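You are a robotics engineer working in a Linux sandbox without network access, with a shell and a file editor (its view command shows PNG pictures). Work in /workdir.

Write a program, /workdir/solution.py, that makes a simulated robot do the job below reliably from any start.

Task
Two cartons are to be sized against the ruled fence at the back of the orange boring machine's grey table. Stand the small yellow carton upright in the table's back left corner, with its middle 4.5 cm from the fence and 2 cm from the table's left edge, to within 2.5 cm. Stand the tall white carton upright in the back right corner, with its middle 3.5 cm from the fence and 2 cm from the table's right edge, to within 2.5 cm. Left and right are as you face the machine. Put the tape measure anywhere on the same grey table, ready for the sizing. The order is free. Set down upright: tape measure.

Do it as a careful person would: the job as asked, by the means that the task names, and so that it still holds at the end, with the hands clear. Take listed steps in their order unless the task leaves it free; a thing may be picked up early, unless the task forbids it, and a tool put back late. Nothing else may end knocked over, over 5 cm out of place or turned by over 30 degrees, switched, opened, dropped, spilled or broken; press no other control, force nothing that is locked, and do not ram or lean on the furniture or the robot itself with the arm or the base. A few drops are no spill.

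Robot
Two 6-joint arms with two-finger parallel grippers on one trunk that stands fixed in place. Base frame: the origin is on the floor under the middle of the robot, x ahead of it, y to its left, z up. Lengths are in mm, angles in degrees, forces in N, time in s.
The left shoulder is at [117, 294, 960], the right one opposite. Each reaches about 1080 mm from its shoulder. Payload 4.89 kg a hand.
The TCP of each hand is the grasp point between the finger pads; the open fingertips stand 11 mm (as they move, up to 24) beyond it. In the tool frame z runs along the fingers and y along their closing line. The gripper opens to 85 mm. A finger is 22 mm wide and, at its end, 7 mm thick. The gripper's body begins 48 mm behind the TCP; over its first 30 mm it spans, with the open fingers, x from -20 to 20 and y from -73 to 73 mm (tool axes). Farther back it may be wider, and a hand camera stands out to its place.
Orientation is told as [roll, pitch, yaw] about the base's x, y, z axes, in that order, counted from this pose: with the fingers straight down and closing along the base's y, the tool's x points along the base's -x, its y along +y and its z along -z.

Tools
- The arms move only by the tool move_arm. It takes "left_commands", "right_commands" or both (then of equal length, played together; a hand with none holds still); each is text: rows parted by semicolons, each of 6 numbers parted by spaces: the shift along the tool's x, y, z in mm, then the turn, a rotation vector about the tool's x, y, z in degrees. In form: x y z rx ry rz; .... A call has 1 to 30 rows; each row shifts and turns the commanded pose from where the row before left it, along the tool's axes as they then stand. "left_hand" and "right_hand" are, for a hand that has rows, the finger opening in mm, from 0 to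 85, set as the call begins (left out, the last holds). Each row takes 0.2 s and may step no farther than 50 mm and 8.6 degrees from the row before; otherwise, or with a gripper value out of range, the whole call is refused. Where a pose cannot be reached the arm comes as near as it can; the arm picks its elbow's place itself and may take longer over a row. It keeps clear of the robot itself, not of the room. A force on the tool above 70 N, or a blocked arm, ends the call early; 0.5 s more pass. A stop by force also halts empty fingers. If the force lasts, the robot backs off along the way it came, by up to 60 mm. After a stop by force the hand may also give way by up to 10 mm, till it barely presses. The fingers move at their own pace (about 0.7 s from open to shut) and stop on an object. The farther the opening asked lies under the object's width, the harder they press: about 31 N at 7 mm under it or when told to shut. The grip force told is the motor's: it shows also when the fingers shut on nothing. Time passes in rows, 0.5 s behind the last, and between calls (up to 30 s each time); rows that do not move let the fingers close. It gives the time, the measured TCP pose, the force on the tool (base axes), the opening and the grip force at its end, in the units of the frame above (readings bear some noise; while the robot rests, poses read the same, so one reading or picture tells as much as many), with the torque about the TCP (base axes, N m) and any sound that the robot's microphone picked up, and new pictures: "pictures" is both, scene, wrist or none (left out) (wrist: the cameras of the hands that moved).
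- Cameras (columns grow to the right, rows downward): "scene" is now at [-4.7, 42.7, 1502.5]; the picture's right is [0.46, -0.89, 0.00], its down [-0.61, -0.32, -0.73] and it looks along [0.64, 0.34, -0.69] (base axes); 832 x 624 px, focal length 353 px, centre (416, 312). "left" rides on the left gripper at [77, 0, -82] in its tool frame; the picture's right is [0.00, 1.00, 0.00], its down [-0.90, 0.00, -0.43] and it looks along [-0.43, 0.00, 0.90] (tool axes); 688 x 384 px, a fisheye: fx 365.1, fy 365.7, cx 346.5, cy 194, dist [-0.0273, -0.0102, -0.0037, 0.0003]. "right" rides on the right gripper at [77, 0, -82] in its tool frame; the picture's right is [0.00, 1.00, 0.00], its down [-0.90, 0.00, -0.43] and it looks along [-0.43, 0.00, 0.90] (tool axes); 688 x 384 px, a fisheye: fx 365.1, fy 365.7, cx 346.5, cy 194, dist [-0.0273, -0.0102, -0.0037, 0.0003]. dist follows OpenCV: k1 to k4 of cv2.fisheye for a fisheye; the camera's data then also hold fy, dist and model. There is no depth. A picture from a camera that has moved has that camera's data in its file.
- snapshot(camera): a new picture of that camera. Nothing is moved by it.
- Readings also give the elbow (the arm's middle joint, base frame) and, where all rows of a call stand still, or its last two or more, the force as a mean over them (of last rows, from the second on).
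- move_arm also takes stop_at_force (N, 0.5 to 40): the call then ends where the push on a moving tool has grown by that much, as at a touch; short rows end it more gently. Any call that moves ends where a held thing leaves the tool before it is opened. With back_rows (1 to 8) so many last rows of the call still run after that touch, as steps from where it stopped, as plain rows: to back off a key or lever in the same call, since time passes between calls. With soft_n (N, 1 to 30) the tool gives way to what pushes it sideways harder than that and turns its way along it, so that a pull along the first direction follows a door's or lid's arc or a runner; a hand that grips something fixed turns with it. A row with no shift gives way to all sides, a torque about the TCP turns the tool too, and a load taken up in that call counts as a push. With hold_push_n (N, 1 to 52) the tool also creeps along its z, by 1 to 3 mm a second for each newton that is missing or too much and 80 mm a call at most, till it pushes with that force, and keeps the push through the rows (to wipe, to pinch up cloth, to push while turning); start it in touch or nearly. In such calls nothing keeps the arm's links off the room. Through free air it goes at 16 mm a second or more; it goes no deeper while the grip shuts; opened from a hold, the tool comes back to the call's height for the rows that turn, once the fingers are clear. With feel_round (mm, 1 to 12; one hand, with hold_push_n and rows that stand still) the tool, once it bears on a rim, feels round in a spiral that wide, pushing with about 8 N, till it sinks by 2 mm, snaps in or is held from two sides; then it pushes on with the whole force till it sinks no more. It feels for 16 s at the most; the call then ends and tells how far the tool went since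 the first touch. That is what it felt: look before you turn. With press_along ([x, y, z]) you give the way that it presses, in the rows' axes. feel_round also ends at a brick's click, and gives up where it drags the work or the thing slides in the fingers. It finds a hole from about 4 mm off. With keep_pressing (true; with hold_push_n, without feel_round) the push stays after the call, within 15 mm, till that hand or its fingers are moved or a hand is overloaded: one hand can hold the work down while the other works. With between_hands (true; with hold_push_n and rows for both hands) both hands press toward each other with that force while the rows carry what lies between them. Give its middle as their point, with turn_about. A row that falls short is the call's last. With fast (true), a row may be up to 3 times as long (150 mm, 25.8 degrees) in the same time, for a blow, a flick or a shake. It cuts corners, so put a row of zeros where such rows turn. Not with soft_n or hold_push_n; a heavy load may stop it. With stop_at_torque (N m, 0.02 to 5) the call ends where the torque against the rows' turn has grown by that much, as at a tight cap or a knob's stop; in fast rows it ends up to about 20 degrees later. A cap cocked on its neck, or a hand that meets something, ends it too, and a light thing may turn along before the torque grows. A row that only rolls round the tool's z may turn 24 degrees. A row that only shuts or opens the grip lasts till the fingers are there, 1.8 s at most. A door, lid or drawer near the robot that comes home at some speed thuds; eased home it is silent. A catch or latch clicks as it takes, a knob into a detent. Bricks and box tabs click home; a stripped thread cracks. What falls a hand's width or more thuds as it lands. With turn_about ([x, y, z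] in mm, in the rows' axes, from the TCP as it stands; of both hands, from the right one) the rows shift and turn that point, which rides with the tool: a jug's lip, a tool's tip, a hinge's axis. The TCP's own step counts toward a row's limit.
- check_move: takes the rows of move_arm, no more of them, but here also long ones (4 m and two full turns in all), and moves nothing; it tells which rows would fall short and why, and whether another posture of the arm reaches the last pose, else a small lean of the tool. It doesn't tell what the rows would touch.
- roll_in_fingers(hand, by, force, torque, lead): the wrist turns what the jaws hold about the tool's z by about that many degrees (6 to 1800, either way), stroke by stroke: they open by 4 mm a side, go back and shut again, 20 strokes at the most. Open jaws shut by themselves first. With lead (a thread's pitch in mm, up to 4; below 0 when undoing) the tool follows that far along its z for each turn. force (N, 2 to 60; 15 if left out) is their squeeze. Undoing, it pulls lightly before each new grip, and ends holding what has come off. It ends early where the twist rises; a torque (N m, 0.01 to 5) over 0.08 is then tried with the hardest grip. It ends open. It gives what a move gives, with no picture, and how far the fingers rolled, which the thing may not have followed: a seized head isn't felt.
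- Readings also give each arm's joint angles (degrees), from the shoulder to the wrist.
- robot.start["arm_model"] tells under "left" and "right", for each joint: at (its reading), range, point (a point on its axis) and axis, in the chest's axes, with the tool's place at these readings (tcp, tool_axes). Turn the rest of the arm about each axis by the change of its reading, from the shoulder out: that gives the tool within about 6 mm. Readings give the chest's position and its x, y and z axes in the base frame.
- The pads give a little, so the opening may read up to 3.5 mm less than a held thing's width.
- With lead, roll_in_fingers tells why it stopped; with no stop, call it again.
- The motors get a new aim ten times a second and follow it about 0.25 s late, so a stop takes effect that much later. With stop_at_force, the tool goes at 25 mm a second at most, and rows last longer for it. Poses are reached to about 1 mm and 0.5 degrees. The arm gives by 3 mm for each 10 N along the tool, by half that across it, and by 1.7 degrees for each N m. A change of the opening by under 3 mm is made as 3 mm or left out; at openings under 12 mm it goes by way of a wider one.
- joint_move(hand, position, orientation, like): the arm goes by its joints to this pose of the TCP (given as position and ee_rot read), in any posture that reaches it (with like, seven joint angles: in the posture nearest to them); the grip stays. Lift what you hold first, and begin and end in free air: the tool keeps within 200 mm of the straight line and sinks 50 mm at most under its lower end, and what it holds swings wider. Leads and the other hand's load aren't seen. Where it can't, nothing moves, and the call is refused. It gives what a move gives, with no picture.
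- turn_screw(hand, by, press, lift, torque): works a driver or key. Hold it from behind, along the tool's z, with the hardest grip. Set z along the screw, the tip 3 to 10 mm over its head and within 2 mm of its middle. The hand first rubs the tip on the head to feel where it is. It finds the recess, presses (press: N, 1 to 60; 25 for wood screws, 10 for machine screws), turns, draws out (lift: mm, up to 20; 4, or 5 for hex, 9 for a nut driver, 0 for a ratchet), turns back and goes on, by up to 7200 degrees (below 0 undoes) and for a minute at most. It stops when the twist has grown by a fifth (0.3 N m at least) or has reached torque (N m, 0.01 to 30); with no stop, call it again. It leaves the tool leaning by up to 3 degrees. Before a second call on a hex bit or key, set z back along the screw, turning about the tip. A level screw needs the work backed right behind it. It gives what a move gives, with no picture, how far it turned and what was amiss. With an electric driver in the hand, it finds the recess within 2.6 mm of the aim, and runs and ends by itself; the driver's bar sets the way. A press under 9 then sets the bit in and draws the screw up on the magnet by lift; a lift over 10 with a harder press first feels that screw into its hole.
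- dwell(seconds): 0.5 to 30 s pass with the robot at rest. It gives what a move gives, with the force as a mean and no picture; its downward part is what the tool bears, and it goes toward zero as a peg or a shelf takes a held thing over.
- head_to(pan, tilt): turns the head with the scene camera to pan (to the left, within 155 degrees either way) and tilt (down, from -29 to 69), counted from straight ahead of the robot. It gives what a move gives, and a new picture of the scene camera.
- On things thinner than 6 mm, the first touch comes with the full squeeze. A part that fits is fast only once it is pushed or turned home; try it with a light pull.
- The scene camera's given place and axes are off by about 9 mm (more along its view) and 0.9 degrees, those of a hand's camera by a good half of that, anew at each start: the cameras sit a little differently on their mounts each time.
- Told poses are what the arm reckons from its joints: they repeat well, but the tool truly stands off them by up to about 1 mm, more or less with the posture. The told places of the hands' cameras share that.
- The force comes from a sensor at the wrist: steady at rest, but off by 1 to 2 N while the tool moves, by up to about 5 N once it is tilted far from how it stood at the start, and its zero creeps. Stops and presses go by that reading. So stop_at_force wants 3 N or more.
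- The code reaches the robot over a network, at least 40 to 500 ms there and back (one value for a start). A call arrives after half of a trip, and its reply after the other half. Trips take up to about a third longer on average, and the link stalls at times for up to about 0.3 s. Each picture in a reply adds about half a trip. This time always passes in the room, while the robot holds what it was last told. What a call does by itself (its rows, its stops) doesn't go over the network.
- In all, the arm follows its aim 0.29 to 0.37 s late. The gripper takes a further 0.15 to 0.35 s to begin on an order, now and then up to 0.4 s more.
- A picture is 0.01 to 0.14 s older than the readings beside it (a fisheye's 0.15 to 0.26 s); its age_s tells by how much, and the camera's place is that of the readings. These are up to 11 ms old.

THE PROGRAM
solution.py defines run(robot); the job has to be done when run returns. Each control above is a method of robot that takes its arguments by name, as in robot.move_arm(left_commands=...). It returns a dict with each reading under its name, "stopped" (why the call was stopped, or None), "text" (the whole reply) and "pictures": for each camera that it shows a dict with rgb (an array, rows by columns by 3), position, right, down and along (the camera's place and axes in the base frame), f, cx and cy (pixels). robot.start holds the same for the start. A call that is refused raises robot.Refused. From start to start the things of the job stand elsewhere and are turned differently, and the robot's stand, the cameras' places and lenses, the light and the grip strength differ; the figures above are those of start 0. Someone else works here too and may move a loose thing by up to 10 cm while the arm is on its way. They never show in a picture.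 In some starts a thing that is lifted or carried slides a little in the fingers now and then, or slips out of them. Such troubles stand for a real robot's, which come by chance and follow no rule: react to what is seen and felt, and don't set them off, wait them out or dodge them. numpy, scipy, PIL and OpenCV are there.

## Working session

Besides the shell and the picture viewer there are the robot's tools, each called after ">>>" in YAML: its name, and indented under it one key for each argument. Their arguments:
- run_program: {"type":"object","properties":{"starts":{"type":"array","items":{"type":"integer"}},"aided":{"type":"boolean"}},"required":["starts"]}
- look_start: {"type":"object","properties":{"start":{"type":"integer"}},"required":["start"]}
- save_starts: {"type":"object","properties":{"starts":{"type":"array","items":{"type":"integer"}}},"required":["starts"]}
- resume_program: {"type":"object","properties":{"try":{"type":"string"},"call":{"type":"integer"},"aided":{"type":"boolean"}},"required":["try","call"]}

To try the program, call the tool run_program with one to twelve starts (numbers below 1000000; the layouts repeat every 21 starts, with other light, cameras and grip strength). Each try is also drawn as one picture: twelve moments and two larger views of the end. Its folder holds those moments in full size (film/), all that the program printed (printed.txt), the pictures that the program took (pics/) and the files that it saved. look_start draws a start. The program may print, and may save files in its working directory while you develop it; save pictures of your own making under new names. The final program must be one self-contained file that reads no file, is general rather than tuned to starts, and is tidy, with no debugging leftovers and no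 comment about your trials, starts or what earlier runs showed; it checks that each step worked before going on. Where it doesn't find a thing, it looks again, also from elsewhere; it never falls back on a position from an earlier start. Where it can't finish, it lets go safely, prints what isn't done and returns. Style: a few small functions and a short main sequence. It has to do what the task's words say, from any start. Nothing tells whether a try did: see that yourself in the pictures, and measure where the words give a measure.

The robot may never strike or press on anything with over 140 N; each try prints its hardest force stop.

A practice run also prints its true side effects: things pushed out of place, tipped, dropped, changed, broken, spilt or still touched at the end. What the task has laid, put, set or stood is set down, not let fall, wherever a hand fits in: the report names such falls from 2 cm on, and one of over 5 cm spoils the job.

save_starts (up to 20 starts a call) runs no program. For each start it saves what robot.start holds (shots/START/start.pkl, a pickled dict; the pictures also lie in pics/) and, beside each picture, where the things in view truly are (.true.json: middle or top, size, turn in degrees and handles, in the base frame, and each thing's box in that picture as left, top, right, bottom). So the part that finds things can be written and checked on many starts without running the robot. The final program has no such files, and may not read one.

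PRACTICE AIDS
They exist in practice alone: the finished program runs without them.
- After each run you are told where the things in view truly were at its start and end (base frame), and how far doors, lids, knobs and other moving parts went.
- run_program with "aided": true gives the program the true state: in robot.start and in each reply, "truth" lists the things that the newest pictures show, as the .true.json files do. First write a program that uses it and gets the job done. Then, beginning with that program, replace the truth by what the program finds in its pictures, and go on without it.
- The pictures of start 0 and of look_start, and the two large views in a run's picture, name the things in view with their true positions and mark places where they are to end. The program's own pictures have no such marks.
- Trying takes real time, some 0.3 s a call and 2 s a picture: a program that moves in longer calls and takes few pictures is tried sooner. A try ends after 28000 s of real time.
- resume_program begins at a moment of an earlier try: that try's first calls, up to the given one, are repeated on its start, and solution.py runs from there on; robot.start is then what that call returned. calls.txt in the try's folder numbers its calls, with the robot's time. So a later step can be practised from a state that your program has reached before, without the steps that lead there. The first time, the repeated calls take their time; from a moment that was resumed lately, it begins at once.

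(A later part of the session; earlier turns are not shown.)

>>> run_program:
  starts: [20,1021,1022,1023,1024,1025,1026,1027,1008,1010]

```text
start 20: the program ran to its end; ended at 221 s after 80 calls; force stops 0; side effects: none; picture: runs/017_start20/film.png
truly, at the start (base frame, mm): bouillon box middle [701.0, 599.0, 896.0], turned -180.0 degrees; hinge borer table top [910.0, 250.0, 900.0], turned -90.0 degrees; sash stop box middle [629.0, 215.0, 927.0], turned -180.0 degrees; tape measure middle [614.0, 367.0, 893.0], turned -50.0 degrees
truly, at the end (base frame, mm): bouillon box middle [980.0, 508.0, 936.0], turned 180.0 degrees; hinge borer table top [910.0, 250.0, 900.0], turned -90.0 degrees; sash stop box middle [989.0, -4.0, 967.0], turned 180.0 degrees; tape measure middle [840.0, 150.0, 933.0], turned 0.0 degrees; cherry cleat middle [675.0, -410.0, 907.0], turned -86.0 degrees; maple cleat middle [675.0, -410.0, 888.0], turned -88.0 degrees; oak cleat middle [675.0, -410.0, 869.0], turned -90.0 degrees; drill press power switch middle [849.0, -395.0, 1262.0], turned to -0.0 degrees (shut 0.0, open 50.0)
truly, parts that move: drill press power switch turns from 0 (shut) to 50 (open) degrees: -0 at the start, -0 to -0 on the way, -0 at the end; hinge borer power switch turns from 0 (shut) to 50 (open) degrees: -0 at the start, -0 to -0 on the way, -0 at the end; hinge borer quill slides from 0 (shut) to 92 (open) mm: -0 at the start, -0 to -0 on the way, -0 at the end; hinge borer bit turns from 0 (shut) to 360 (open) degrees: 0 at the start, 0 to 0 on the way, 0 at the end; hinge borer lever turns from 0 (shut) to 65 (open) degrees: -0 at the start, -0 to -0 on the way, -0 at the end; hinge borer left fence stop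 slides from 0 (shut) to 140 (open) mm: 55 at the start, 55 to 55 on the way, 55 at the end; hinge borer right fence stop slides from 0 (shut) to 140 (open) mm: 55 at the start, 55 to 55 on the way, 55 at the end; butt hinges drawer slides from 0 (shut) to 360 (open) mm: 0 at the start, 0 to 0 on the way, 0 at the end
The white carton stands in its place.
The tape measure stands in its place.
The yellow carton stands in its place.

start 1021: the program ran to its end; ended at 189 s after 84 calls; force stops 0; side effects: none; picture: runs/017_start1021/film.png
truly, at the start (base frame, mm): bouillon box middle [750.0, 543.0, 896.0], turned 180.0 degrees; hinge borer table top [910.0, 250.0, 900.0], turned -90.0 degrees; sash stop box middle [622.0, 100.0, 927.0], turned 180.0 degrees; tape measure middle [649.0, 528.0, 893.0], turned 52.0 degrees
truly, at the end (base frame, mm): bouillon box middle [979.0, 507.0, 936.0], turned -180.0 degrees; hinge borer table top [910.0, 250.0, 900.0], turned -90.0 degrees; sash stop box middle [990.0, -6.0, 967.0], turned -179.0 degrees; tape measure middle [841.0, 349.0, 933.0], turned 0.0 degrees; cherry cleat middle [675.0, -410.0, 907.0], turned -86.0 degrees; maple cleat middle [675.0, -410.0, 888.0], turned -88.0 degrees; oak cleat middle [675.0, -410.0, 869.0], turned -90.0 degrees; drill press power switch middle [849.0, -395.0, 1262.0], turned to -0.0 degrees (shut 0.0, open 50.0)
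truly, parts that move: hinge borer power switch turns from 0 (shut) to 50 (open) degrees: -0 at the start, -0 to -0 on the way, -0 at the end; hinge borer quill slides from 0 (shut) to 92 (open) mm: -0 at the start, -0 to -0 on the way, -0 at the end; hinge borer bit turns from 0 (shut) to 360 (open) degrees: 0 at the start, 0 to 0 on the way, 0 at the end; hinge borer lever turns from 0 (shut) to 65 (open) degrees: -0 at the start, -0 to -0 on the way, -0 at the end; hinge borer left fence stop slides from 0 (shut) to 140 (open) mm: 55 at the start, 55 to 55 on the way, 55 at the end; hinge borer right fence stop slides from 0 (shut) to 140 (open) mm: 55 at the start, 55 to 55 on the way, 55 at the end; drill press power switch turns from 0 (shut) to 50 (open) degrees: -0 at the start, -0 to -0 on the way, -0 at the end; butt hinges drawer slides from 0 (shut) to 360 (open) mm: 0 at the start, 0 to 0 on the way, 0 at the end
The white carton stands in its place.
The tape measure stands in its place.
The yellow carton stands in its place.

start 1022: the program ran to its end; ended at 218 s after 80 calls; force stops 0; side effects: none; picture: runs/017_start1022/film.png
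truly, at the start (base frame, mm): bouillon box middle [749.0, 691.0, 896.0], turned 180.0 degrees; hinge borer table top [910.0, 300.0, 900.0], turned -90.0 degrees; sash stop box middle [626.0, 314.0, 927.0], turned 180.0 degrees; tape measure middle [637.0, 446.0, 893.0], turned 137.0 degrees
truly, at the end (base frame, mm): bouillon box middle [978.0, 557.0, 936.0], turned 180.0 degrees; hinge borer table top [910.0, 300.0, 900.0], turned -90.0 degrees; sash stop box middle [988.0, 43.0, 967.0], turned 180.0 degrees; tape measure middle [841.0, 201.0, 933.0], turned 179.0 degrees; cherry cleat middle [675.0, -360.0, 907.0], turned -86.0 degrees; maple cleat middle [675.0, -360.0, 888.0], turned -88.0 degrees; oak cleat middle [675.0, -360.0, 869.0], turned -90.0 degrees; hinge borer power switch middle [909.0, 250.0, 1167.0], turned to -0.0 degrees (shut 0.0, open 50.0)
truly, parts that move: hinge borer power switch turns from 0 (shut) to 50 (open) degrees: -0 at the start, -0 to -0 on the way, -0 at the end; hinge borer quill slides from 0 (shut) to 92 (open) mm: -0 at the start, -0 to -0 on the way, -0 at the end; hinge borer bit turns from 0 (shut) to 360 (open) degrees: 0 at the start, 0 to 0 on the way, 0 at the end; hinge borer lever turns from 0 (shut) to 65 (open) degrees: -0 at the start, -0 to -0 on the way, -0 at the end; hinge borer left fence stop slides from 0 (shut) to 140 (open) mm: 55 at the start, 55 to 55 on the way, 55 at the end; hinge borer right fence stop slides from 0 (shut) to 140 (open) mm: 55 at the start, 55 to 55 on the way, 55 at the end; drill press power switch turns from 0 (shut) to 50 (open) degrees: -0 at the start, -0 to -0 on the way, -0 at the end; butt hinges drawer slides from 0 (shut) to 360 (open) mm: 0 at the start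, 0 to 0 on the way, 0 at the end
The white carton stands in its place.
The tape measure stands in its place.
The yellow carton stands in its place.

start 1023: the program ran to its end; ended at 331 s after 134 calls; force stops 0; side effects: none; picture: runs/017_start1023/film.png
truly, at the start (base frame, mm): bouillon box middle [762.0, 712.0, 896.0], turned 180.0 degrees; hinge borer table top [910.0, 250.0, 900.0], turned -90.0 degrees; sash stop box middle [610.0, 237.0, 927.0], turned 180.0 degrees; tape measure middle [753.0, 570.0, 893.0], turned 77.0 degrees
truly, at the end (base frame, mm): bouillon box middle [982.0, 509.0, 936.0], turned 180.0 degrees; hinge borer table top [910.0, 250.0, 900.0], turned -90.0 degrees; sash stop box middle [988.0, -6.0, 967.0], turned 180.0 degrees; tape measure middle [841.0, 149.0, 933.0], turned 179.0 degrees; cherry cleat middle [675.0, -410.0, 907.0], turned -86.0 degrees; maple cleat middle [675.0, -410.0, 888.0], turned -88.0 degrees; oak cleat middle [675.0, -410.0, 869.0], turned -90.0 degrees; drill press power switch middle [849.0, -395.0, 1262.0], turned to -0.0 degrees (shut 0.0, open 50.0)
truly, parts that move: drill press power switch turns from 0 (shut) to 50 (open) degrees: -0 at the start, -0 to -0 on the way, -0 at the end; hinge borer power switch turns from 0 (shut) to 50 (open) degrees: -0 at the start, -0 to -0 on the way, -0 at the end; hinge borer quill slides from 0 (shut) to 92 (open) mm: -0 at the start, -0 to -0 on the way, -0 at the end; hinge borer bit turns from 0 (shut) to 360 (open) degrees: 0 at the start, 0 to 0 on the way, 0 at the end; hinge borer lever turns from 0 (shut) to 65 (open) degrees: -0 at the start, -0 to -0 on the way, -0 at the end; hinge borer left fence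 stop slides from 0 (shut) to 140 (open) mm: 55 at the start, 55 to 55 on the way, 55 at the end; hinge borer right fence stop slides from 0 (shut) to 140 (open) mm: 55 at the start, 55 to 55 on the way, 55 at the end; butt hinges drawer slides from 0 (shut) to 360 (open) mm: 0 at the start, 0 to 0 on the way, 0 at the end
The white carton stands in its place.
The tape measure stands in its place.
The yellow carton stands in its place.

start 1024: the program ran to its end; ended at 270 s after 120 calls; force stops 0; side effects: none; picture: runs/017_start1024/film.png
truly, at the start (base frame, mm): bouillon box middle [808.0, 662.0, 896.0], turned 180.0 degrees; hinge borer table top [910.0, 250.0, 900.0], turned -90.0 degrees; sash stop box middle [634.0, 107.0, 927.0], turned 180.0 degrees; tape measure middle [627.0, 409.0, 893.0], turned 22.0 degrees
truly, at the end (base frame, mm): bouillon box middle [981.0, 507.0, 936.0], turned 180.0 degrees; hinge borer table top [910.0, 250.0, 900.0], turned -90.0 degrees; sash stop box middle [990.0, -6.0, 967.0], turned 180.0 degrees; tape measure middle [838.0, 150.0, 933.0], turned 0.0 degrees; cherry cleat middle [675.0, -410.0, 907.0], turned -86.0 degrees; maple cleat middle [675.0, -410.0, 888.0], turned -88.0 degrees; oak cleat middle [675.0, -410.0, 869.0], turned -90.0 degrees; drill press power switch middle [849.0, -395.0, 1262.0], turned to -0.0 degrees (shut 0.0, open 50.0)
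truly, parts that move: drill press power switch turns from 0 (shut) to 50 (open) degrees: -0 at the start, -0 to -0 on the way, -0 at the end; hinge borer power switch turns from 0 (shut) to 50 (open) degrees: -0 at the start, -0 to -0 on the way, -0 at the end; hinge borer quill slides from 0 (shut) to 92 (open) mm: -0 at the start, -0 to -0 on the way, -0 at the end; hinge borer bit turns from 0 (shut) to 360 (open) degrees: 0 at the start, 0 to 0 on the way, 0 at the end; hinge borer lever turns from 0 (shut) to 65 (open) degrees: -0 at the start, -0 to -0 on the way, -0 at the end; hinge borer left fence stop slides from 0 (shut) to 140 (open) mm: 55 at the start, 55 to 55 on the way, 55 at the end; hinge borer right fence stop slides from 0 (shut) to 140 (open) mm: 55 at the start, 55 to 55 on the way, 55 at the end; butt hinges drawer slides from 0 (shut) to 360 (open) mm: 0 at the start, 0 to 0 on the way, 0 at the end
The white carton stands in its place.
The tape measure stands in its place.
The yellow carton stands in its place.

start 1025: the program ran to its end; ended at 198 s after 80 calls; force stops 0; side effects: none; picture: runs/017_start1025/film.png
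truly, at the start (base frame, mm): bouillon box middle [807.0, 711.0, 896.0], turned -180.0 degrees; hinge borer table top [910.0, 250.0, 900.0], turned -90.0 degrees; sash stop box middle [640.0, 230.0, 927.0], turned -180.0 degrees; tape measure middle [726.0, 562.0, 893.0], turned -6.0 degrees; shop rag middle [747.0, -112.0, 861.0], its own corners [[637.0, 3.0, 861.0], [615.0, -194.0, 861.0], [850.0, -222.0, 861.0], [874.0, -24.0, 860.0]], 100% lying open
truly, at the end (base frame, mm): bouillon box middle [982.0, 509.0, 936.0], turned -180.0 degrees; hinge borer table top [910.0, 250.0, 900.0], turned -90.0 degrees; sash stop box middle [988.0, -7.0, 967.0], turned 179.0 degrees; tape measure middle [842.0, 350.0, 933.0], turned 0.0 degrees; cherry cleat middle [675.0, -410.0, 907.0], turned -86.0 degrees; maple cleat middle [675.0, -410.0, 888.0], turned -88.0 degrees; oak cleat middle [675.0, -410.0, 869.0], turned -90.0 degrees; drill press power switch middle [849.0, -395.0, 1262.0], turned to -0.0 degrees (shut 0.0, open 50.0)
truly, parts that move: hinge borer power switch turns from 0 (shut) to 50 (open) degrees: -0 at the start, -0 to -0 on the way, -0 at the end; hinge borer quill slides from 0 (shut) to 92 (open) mm: -0 at the start, -0 to -0 on the way, -0 at the end; hinge borer bit turns from 0 (shut) to 360 (open) degrees: 0 at the start, 0 to 0 on the way, 0 at the end; hinge borer lever turns from 0 (shut) to 65 (open) degrees: -0 at the start, -0 to -0 on the way, -0 at the end; hinge borer left fence stop slides from 0 (shut) to 140 (open) mm: 55 at the start, 55 to 55 on the way, 55 at the end; hinge borer right fence stop slides from 0 (shut) to 140 (open) mm: 55 at the start, 55 to 55 on the way, 55 at the end; drill press power switch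 turns from 0 (shut) to 50 (open) degrees: -0 at the start, -0 to -0 on the way, -0 at the end; butt hinges drawer slides from 0 (shut) to 360 (open) mm: 0 at the start, 0 to 0 on the way, 0 at the end
The white carton stands in its place.
The tape measure stands in its place.
The yellow carton stands in its place.

start 1026: the program ran to its end; ended at 204 s after 86 calls; force stops 0; side effects: none; picture: runs/017_start1026/film.png
truly, at the start (base frame, mm): bouillon box middle [631.0, 643.0, 896.0], turned 180.0 degrees; hinge borer table top [910.0, 300.0, 900.0], turned -90.0 degrees; sash stop box middle [628.0, 113.0, 927.0], turned 180.0 degrees; tape measure middle [638.0, 247.0, 893.0], turned -178.0 degrees; shop rag middle [747.0, -62.0, 861.0], its own corners [[637.0, 53.0, 861.0], [615.0, -145.0, 861.0], [850.0, -172.0, 861.0], [874.0, 26.0, 860.0]], 100% lying open
truly, at the end (base frame, mm): bouillon box middle [977.0, 560.0, 936.0], turned -180.0 degrees; hinge borer table top [910.0, 300.0, 900.0], turned -90.0 degrees; sash stop box middle [990.0, 43.0, 967.0], turned 180.0 degrees; tape measure middle [838.0, 199.0, 933.0], turned -179.0 degrees; cherry cleat middle [675.0, -360.0, 907.0], turned -86.0 degrees; maple cleat middle [675.0, -360.0, 888.0], turned -88.0 degrees; oak cleat middle [675.0, -360.0, 869.0], turned -90.0 degrees; drill press power switch middle [849.0, -345.0, 1262.0], turned to -0.0 degrees (shut 0.0, open 50.0); hinge borer power switch middle [909.0, 250.0, 1167.0], turned to -0.0 degrees (shut 0.0, open 50.0)
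truly, parts that move: hinge borer power switch turns from 0 (shut) to 50 (open) degrees: -0 at the start, -0 to -0 on the way, -0 at the end; hinge borer quill slides from 0 (shut) to 92 (open) mm: -0 at the start, -0 to -0 on the way, -0 at the end; hinge borer bit turns from 0 (shut) to 360 (open) degrees: 0 at the start, 0 to 0 on the way, 0 at the end; hinge borer lever turns from 0 (shut) to 65 (open) degrees: -0 at the start, -0 to -0 on the way, -0 at the end; hinge borer left fence stop slides from 0 (shut) to 140 (open) mm: 55 at the start, 55 to 55 on the way, 55 at the end; hinge borer right fence stop slides from 0 (shut) to 140 (open) mm: 55 at the start, 55 to 55 on the way, 55 at the end; drill press power switch turns from 0 (shut) to 50 (open) degrees: -0 at the start, -0 to -0 on the way, -0 at the end; butt hinges drawer slides from 0 (shut) to 360 (open) mm: 0 at the start, 0 to 0 on the way, 0 at the end
The white carton stands in its place.
The tape measure stands in its place.
The yellow carton stands in its place.

start 1027: the program ran to its end; ended at 189 s after 80 calls; force stops 0; side effects: none; picture: runs/017_start1027/film.png
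truly, at the start (base frame, mm): bouillon box middle [709.0, 630.0, 896.0], turned 180.0 degrees; hinge borer table top [910.0, 300.0, 900.0], turned -90.0 degrees; sash stop box middle [615.0, 238.0, 927.0], turned 180.0 degrees; tape measure middle [613.0, 142.0, 893.0], turned 124.0 degrees; hinge borer power switch middle [909.0, 250.0, 1167.0], turned to -0.0 degrees (shut 0.0, open 50.0)
truly, at the end (base frame, mm): bouillon box middle [981.0, 558.0, 936.0], turned 180.0 degrees; hinge borer table top [910.0, 300.0, 900.0], turned -90.0 degrees; sash stop box middle [990.0, 45.0, 967.0], turned 180.0 degrees; tape measure middle [840.0, 201.0, 933.0], turned 180.0 degrees; cherry cleat middle [675.0, -360.0, 907.0], turned -86.0 degrees; maple cleat middle [675.0, -360.0, 888.0], turned -88.0 degrees; oak cleat middle [675.0, -360.0, 869.0], turned -90.0 degrees; drill press power switch middle [849.0, -345.0, 1262.0], turned to -0.0 degrees (shut 0.0, open 50.0); hinge borer power switch middle [909.0, 250.0, 1167.0], turned to -0.0 degrees (shut 0.0, open 50.0)
truly, parts that move: hinge borer power switch turns from 0 (shut) to 50 (open) degrees: -0 at the start, -0 to -0 on the way, -0 at the end; hinge borer quill slides from 0 (shut) to 92 (open) mm: -0 at the start, -0 to -0 on the way, -0 at the end; hinge borer bit turns from 0 (shut) to 360 (open) degrees: 0 at the start, 0 to 0 on the way, 0 at the end; hinge borer lever turns from 0 (shut) to 65 (open) degrees: -0 at the start, -0 to -0 on the way, -0 at the end; hinge borer left fence stop slides from 0 (shut) to 140 (open) mm: 55 at the start, 55 to 55 on the way, 55 at the end; hinge borer right fence stop slides from 0 (shut) to 140 (open) mm: 55 at the start, 55 to 55 on the way, 55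 at the end; drill press power switch turns from 0 (shut) to 50 (open) degrees: -0 at the start, -0 to -0 on the way, -0 at the end; butt hinges drawer slides from 0 (shut) to 360 (open) mm: 0 at the start, 0 to 0 on the way, 0 at the end
The white carton stands in its place.
The tape measure stands in its place.
The yellow carton stands in its place.

start 1008: the program ran to its end; ended at 229 s after 99 calls; force stops 0; side effects: none; picture: runs/017_start1008/film.png
truly, at the start (base frame, mm): bouillon box middle [623.0, 483.0, 896.0], turned 180.0 degrees; hinge borer table top [910.0, 250.0, 900.0], turned -90.0 degrees; sash stop box middle [617.0, 107.0, 927.0], turned 180.0 degrees; tape measure middle [633.0, 226.0, 893.0], turned -64.0 degrees
truly, at the end (base frame, mm): bouillon box middle [981.0, 506.0, 936.0], turned 179.0 degrees; hinge borer table top [910.0, 250.0, 900.0], turned -90.0 degrees; sash stop box middle [989.0, -7.0, 967.0], turned 180.0 degrees; tape measure middle [839.0, 150.0, 933.0], turned 0.0 degrees; cherry cleat middle [675.0, -410.0, 907.0], turned -86.0 degrees; maple cleat middle [675.0, -410.0, 888.0], turned -88.0 degrees; oak cleat middle [675.0, -410.0, 869.0], turned -90.0 degrees; drill press power switch middle [849.0, -395.0, 1262.0], turned to -0.0 degrees (shut 0.0, open 50.0)
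truly, parts that move: hinge borer power switch turns from 0 (shut) to 50 (open) degrees: -0 at the start, -0 to -0 on the way, -0 at the end; hinge borer quill slides from 0 (shut) to 92 (open) mm: -0 at the start, -0 to -0 on the way, -0 at the end; hinge borer bit turns from 0 (shut) to 360 (open) degrees: 0 at the start, 0 to 0 on the way, 0 at the end; hinge borer lever turns from 0 (shut) to 65 (open) degrees: -0 at the start, -0 to -0 on the way, -0 at the end; hinge borer left fence stop slides from 0 (shut) to 140 (open) mm: 55 at the start, 55 to 55 on the way, 55 at the end; hinge borer right fence stop slides from 0 (shut) to 140 (open) mm: 55 at the start, 55 to 55 on the way, 55 at the end; drill press power switch turns from 0 (shut) to 50 (open) degrees: -0 at the start, -0 to -0 on the way, -0 at the end; butt hinges drawer slides from 0 (shut) to 360 (open) mm: 0 at the start, 0 to 0 on the way, 0 at the end
The white carton stands in its place.
The tape measure stands in its place.
The yellow carton stands in its place.

start 1010: the program ran to its end; ended at 191 s after 81 calls; force stops 0; side effects: none; picture: runs/017_start1010/film.png
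truly, at the start (base frame, mm): bouillon box middle [671.0, 705.0, 896.0], turned 180.0 degrees; hinge borer table top [910.0, 250.0, 900.0], turned -90.0 degrees; sash stop box middle [612.0, 159.0, 927.0], turned 180.0 degrees; tape measure middle [617.0, 375.0, 893.0], turned 103.0 degrees
truly, at the end (base frame, mm): bouillon box middle [982.0, 507.0, 936.0], turned 180.0 degrees; hinge borer table top [910.0, 250.0, 900.0], turned -90.0 degrees; sash stop box middle [992.0, -7.0, 967.0], turned 179.0 degrees; tape measure middle [839.0, 150.0, 933.0], turned 180.0 degrees; cherry cleat middle [675.0, -410.0, 907.0], turned -86.0 degrees; maple cleat middle [675.0, -410.0, 888.0], turned -88.0 degrees; oak cleat middle [675.0, -410.0, 869.0], turned -90.0 degrees
truly, parts that move: hinge borer power switch turns from 0 (shut) to 50 (open) degrees: -0 at the start, -0 to -0 on the way, -0 at the end; hinge borer quill slides from 0 (shut) to 92 (open) mm: -0 at the start, -0 to -0 on the way, -0 at the end; hinge borer bit turns from 0 (shut) to 360 (open) degrees: 0 at the start, 0 to 0 on the way, 0 at the end; hinge borer lever turns from 0 (shut) to 65 (open) degrees: -0 at the start, -0 to -0 on the way, -0 at the end; hinge borer left fence stop slides from 0 (shut) to 140 (open) mm: 55 at the start, 55 to 55 on the way, 55 at the end; hinge borer right fence stop slides from 0 (shut) to 140 (open) mm: 55 at the start, 55 to 55 on the way, 55 at the end; drill press power switch turns from 0 (shut) to 50 (open) degrees: -0 at the start, -0 to -0 on the way, -0 at the end; butt hinges drawer slides from 0 (shut) to 360 (open) mm: 0 at the start, 0 to 0 on the way, 0 at the end
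The white carton stands in its place.
The tape measure stands in its place.
The yellow carton stands in its place.
```

```bash
cd /workdir; for d in runs/017_start*; do echo "$d snapshots $(grep -c snapshot $d/calls.txt) moves $(grep -c move_arm $d/calls.txt) checks $(grep -c check_move $d/calls.txt)"; done; for s in 1023 1024 1008; do awk '{printf "%s", ($4=="snapshot")?"S":($4=="check_move")?"c":"m"}' runs/017_start$s/calls.txt; echo; done; ls runs/017_start1023/pics | head -5; cat runs/017_start1023/printed.txt
```

```text
runs/017_start1008 snapshots 28 moves 57 checks 14
runs/017_start1010 snapshots 25 moves 49 checks 7
runs/017_start1021 snapshots 25 moves 48 checks 11
runs/017_start1022 snapshots 25 moves 48 checks 7
runs/017_start1023 snapshots 40 moves 82 checks 12
runs/017_start1024 snapshots 31 moves 66 checks 23
runs/017_start1025 snapshots 25 moves 48 checks 7
runs/017_start1026 snapshots 25 moves 48 checks 13
runs/017_start1027 snapshots 25 moves 48 checks 7
runs/017_start20 snapshots 25 moves 48 checks 7
mmSmSmSmSmSmScccmSmmmmmmmSmSmSmScccmSmmmmmmmmSmSmSmScmSmmmmmmmSmSmSmScmSmmmmmmmSmSmSmScmSmmmmmmmmSmSmSmScccmSmmmmmmmmmSmSmSmSmSmSmSmSm
mmSmSmSmSmSmScccccccccmSmmmmmmmSmScccccccccmSmmmmmmmmSmSmSmScmSmmmmmmmSmScmSmmmmmmmmSmSmSmScccmSmmmmmmmmSmSmSmSmSmSmSmSm
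mmSmSmSmSmSmScccccccccmSmmmmmmmmSmSmSmScmSmmmmmmmSmScmSmmmmmmmmSmSmSmScccmSmmmmmmmmSmSmSmSmSmSmSmSm
000_left.json
000_left.png
000_right.json
000_right.png
000_scene.json
The white carton stands in its place.
The tape measure stands in its place.
The yellow carton stands in its place.
```

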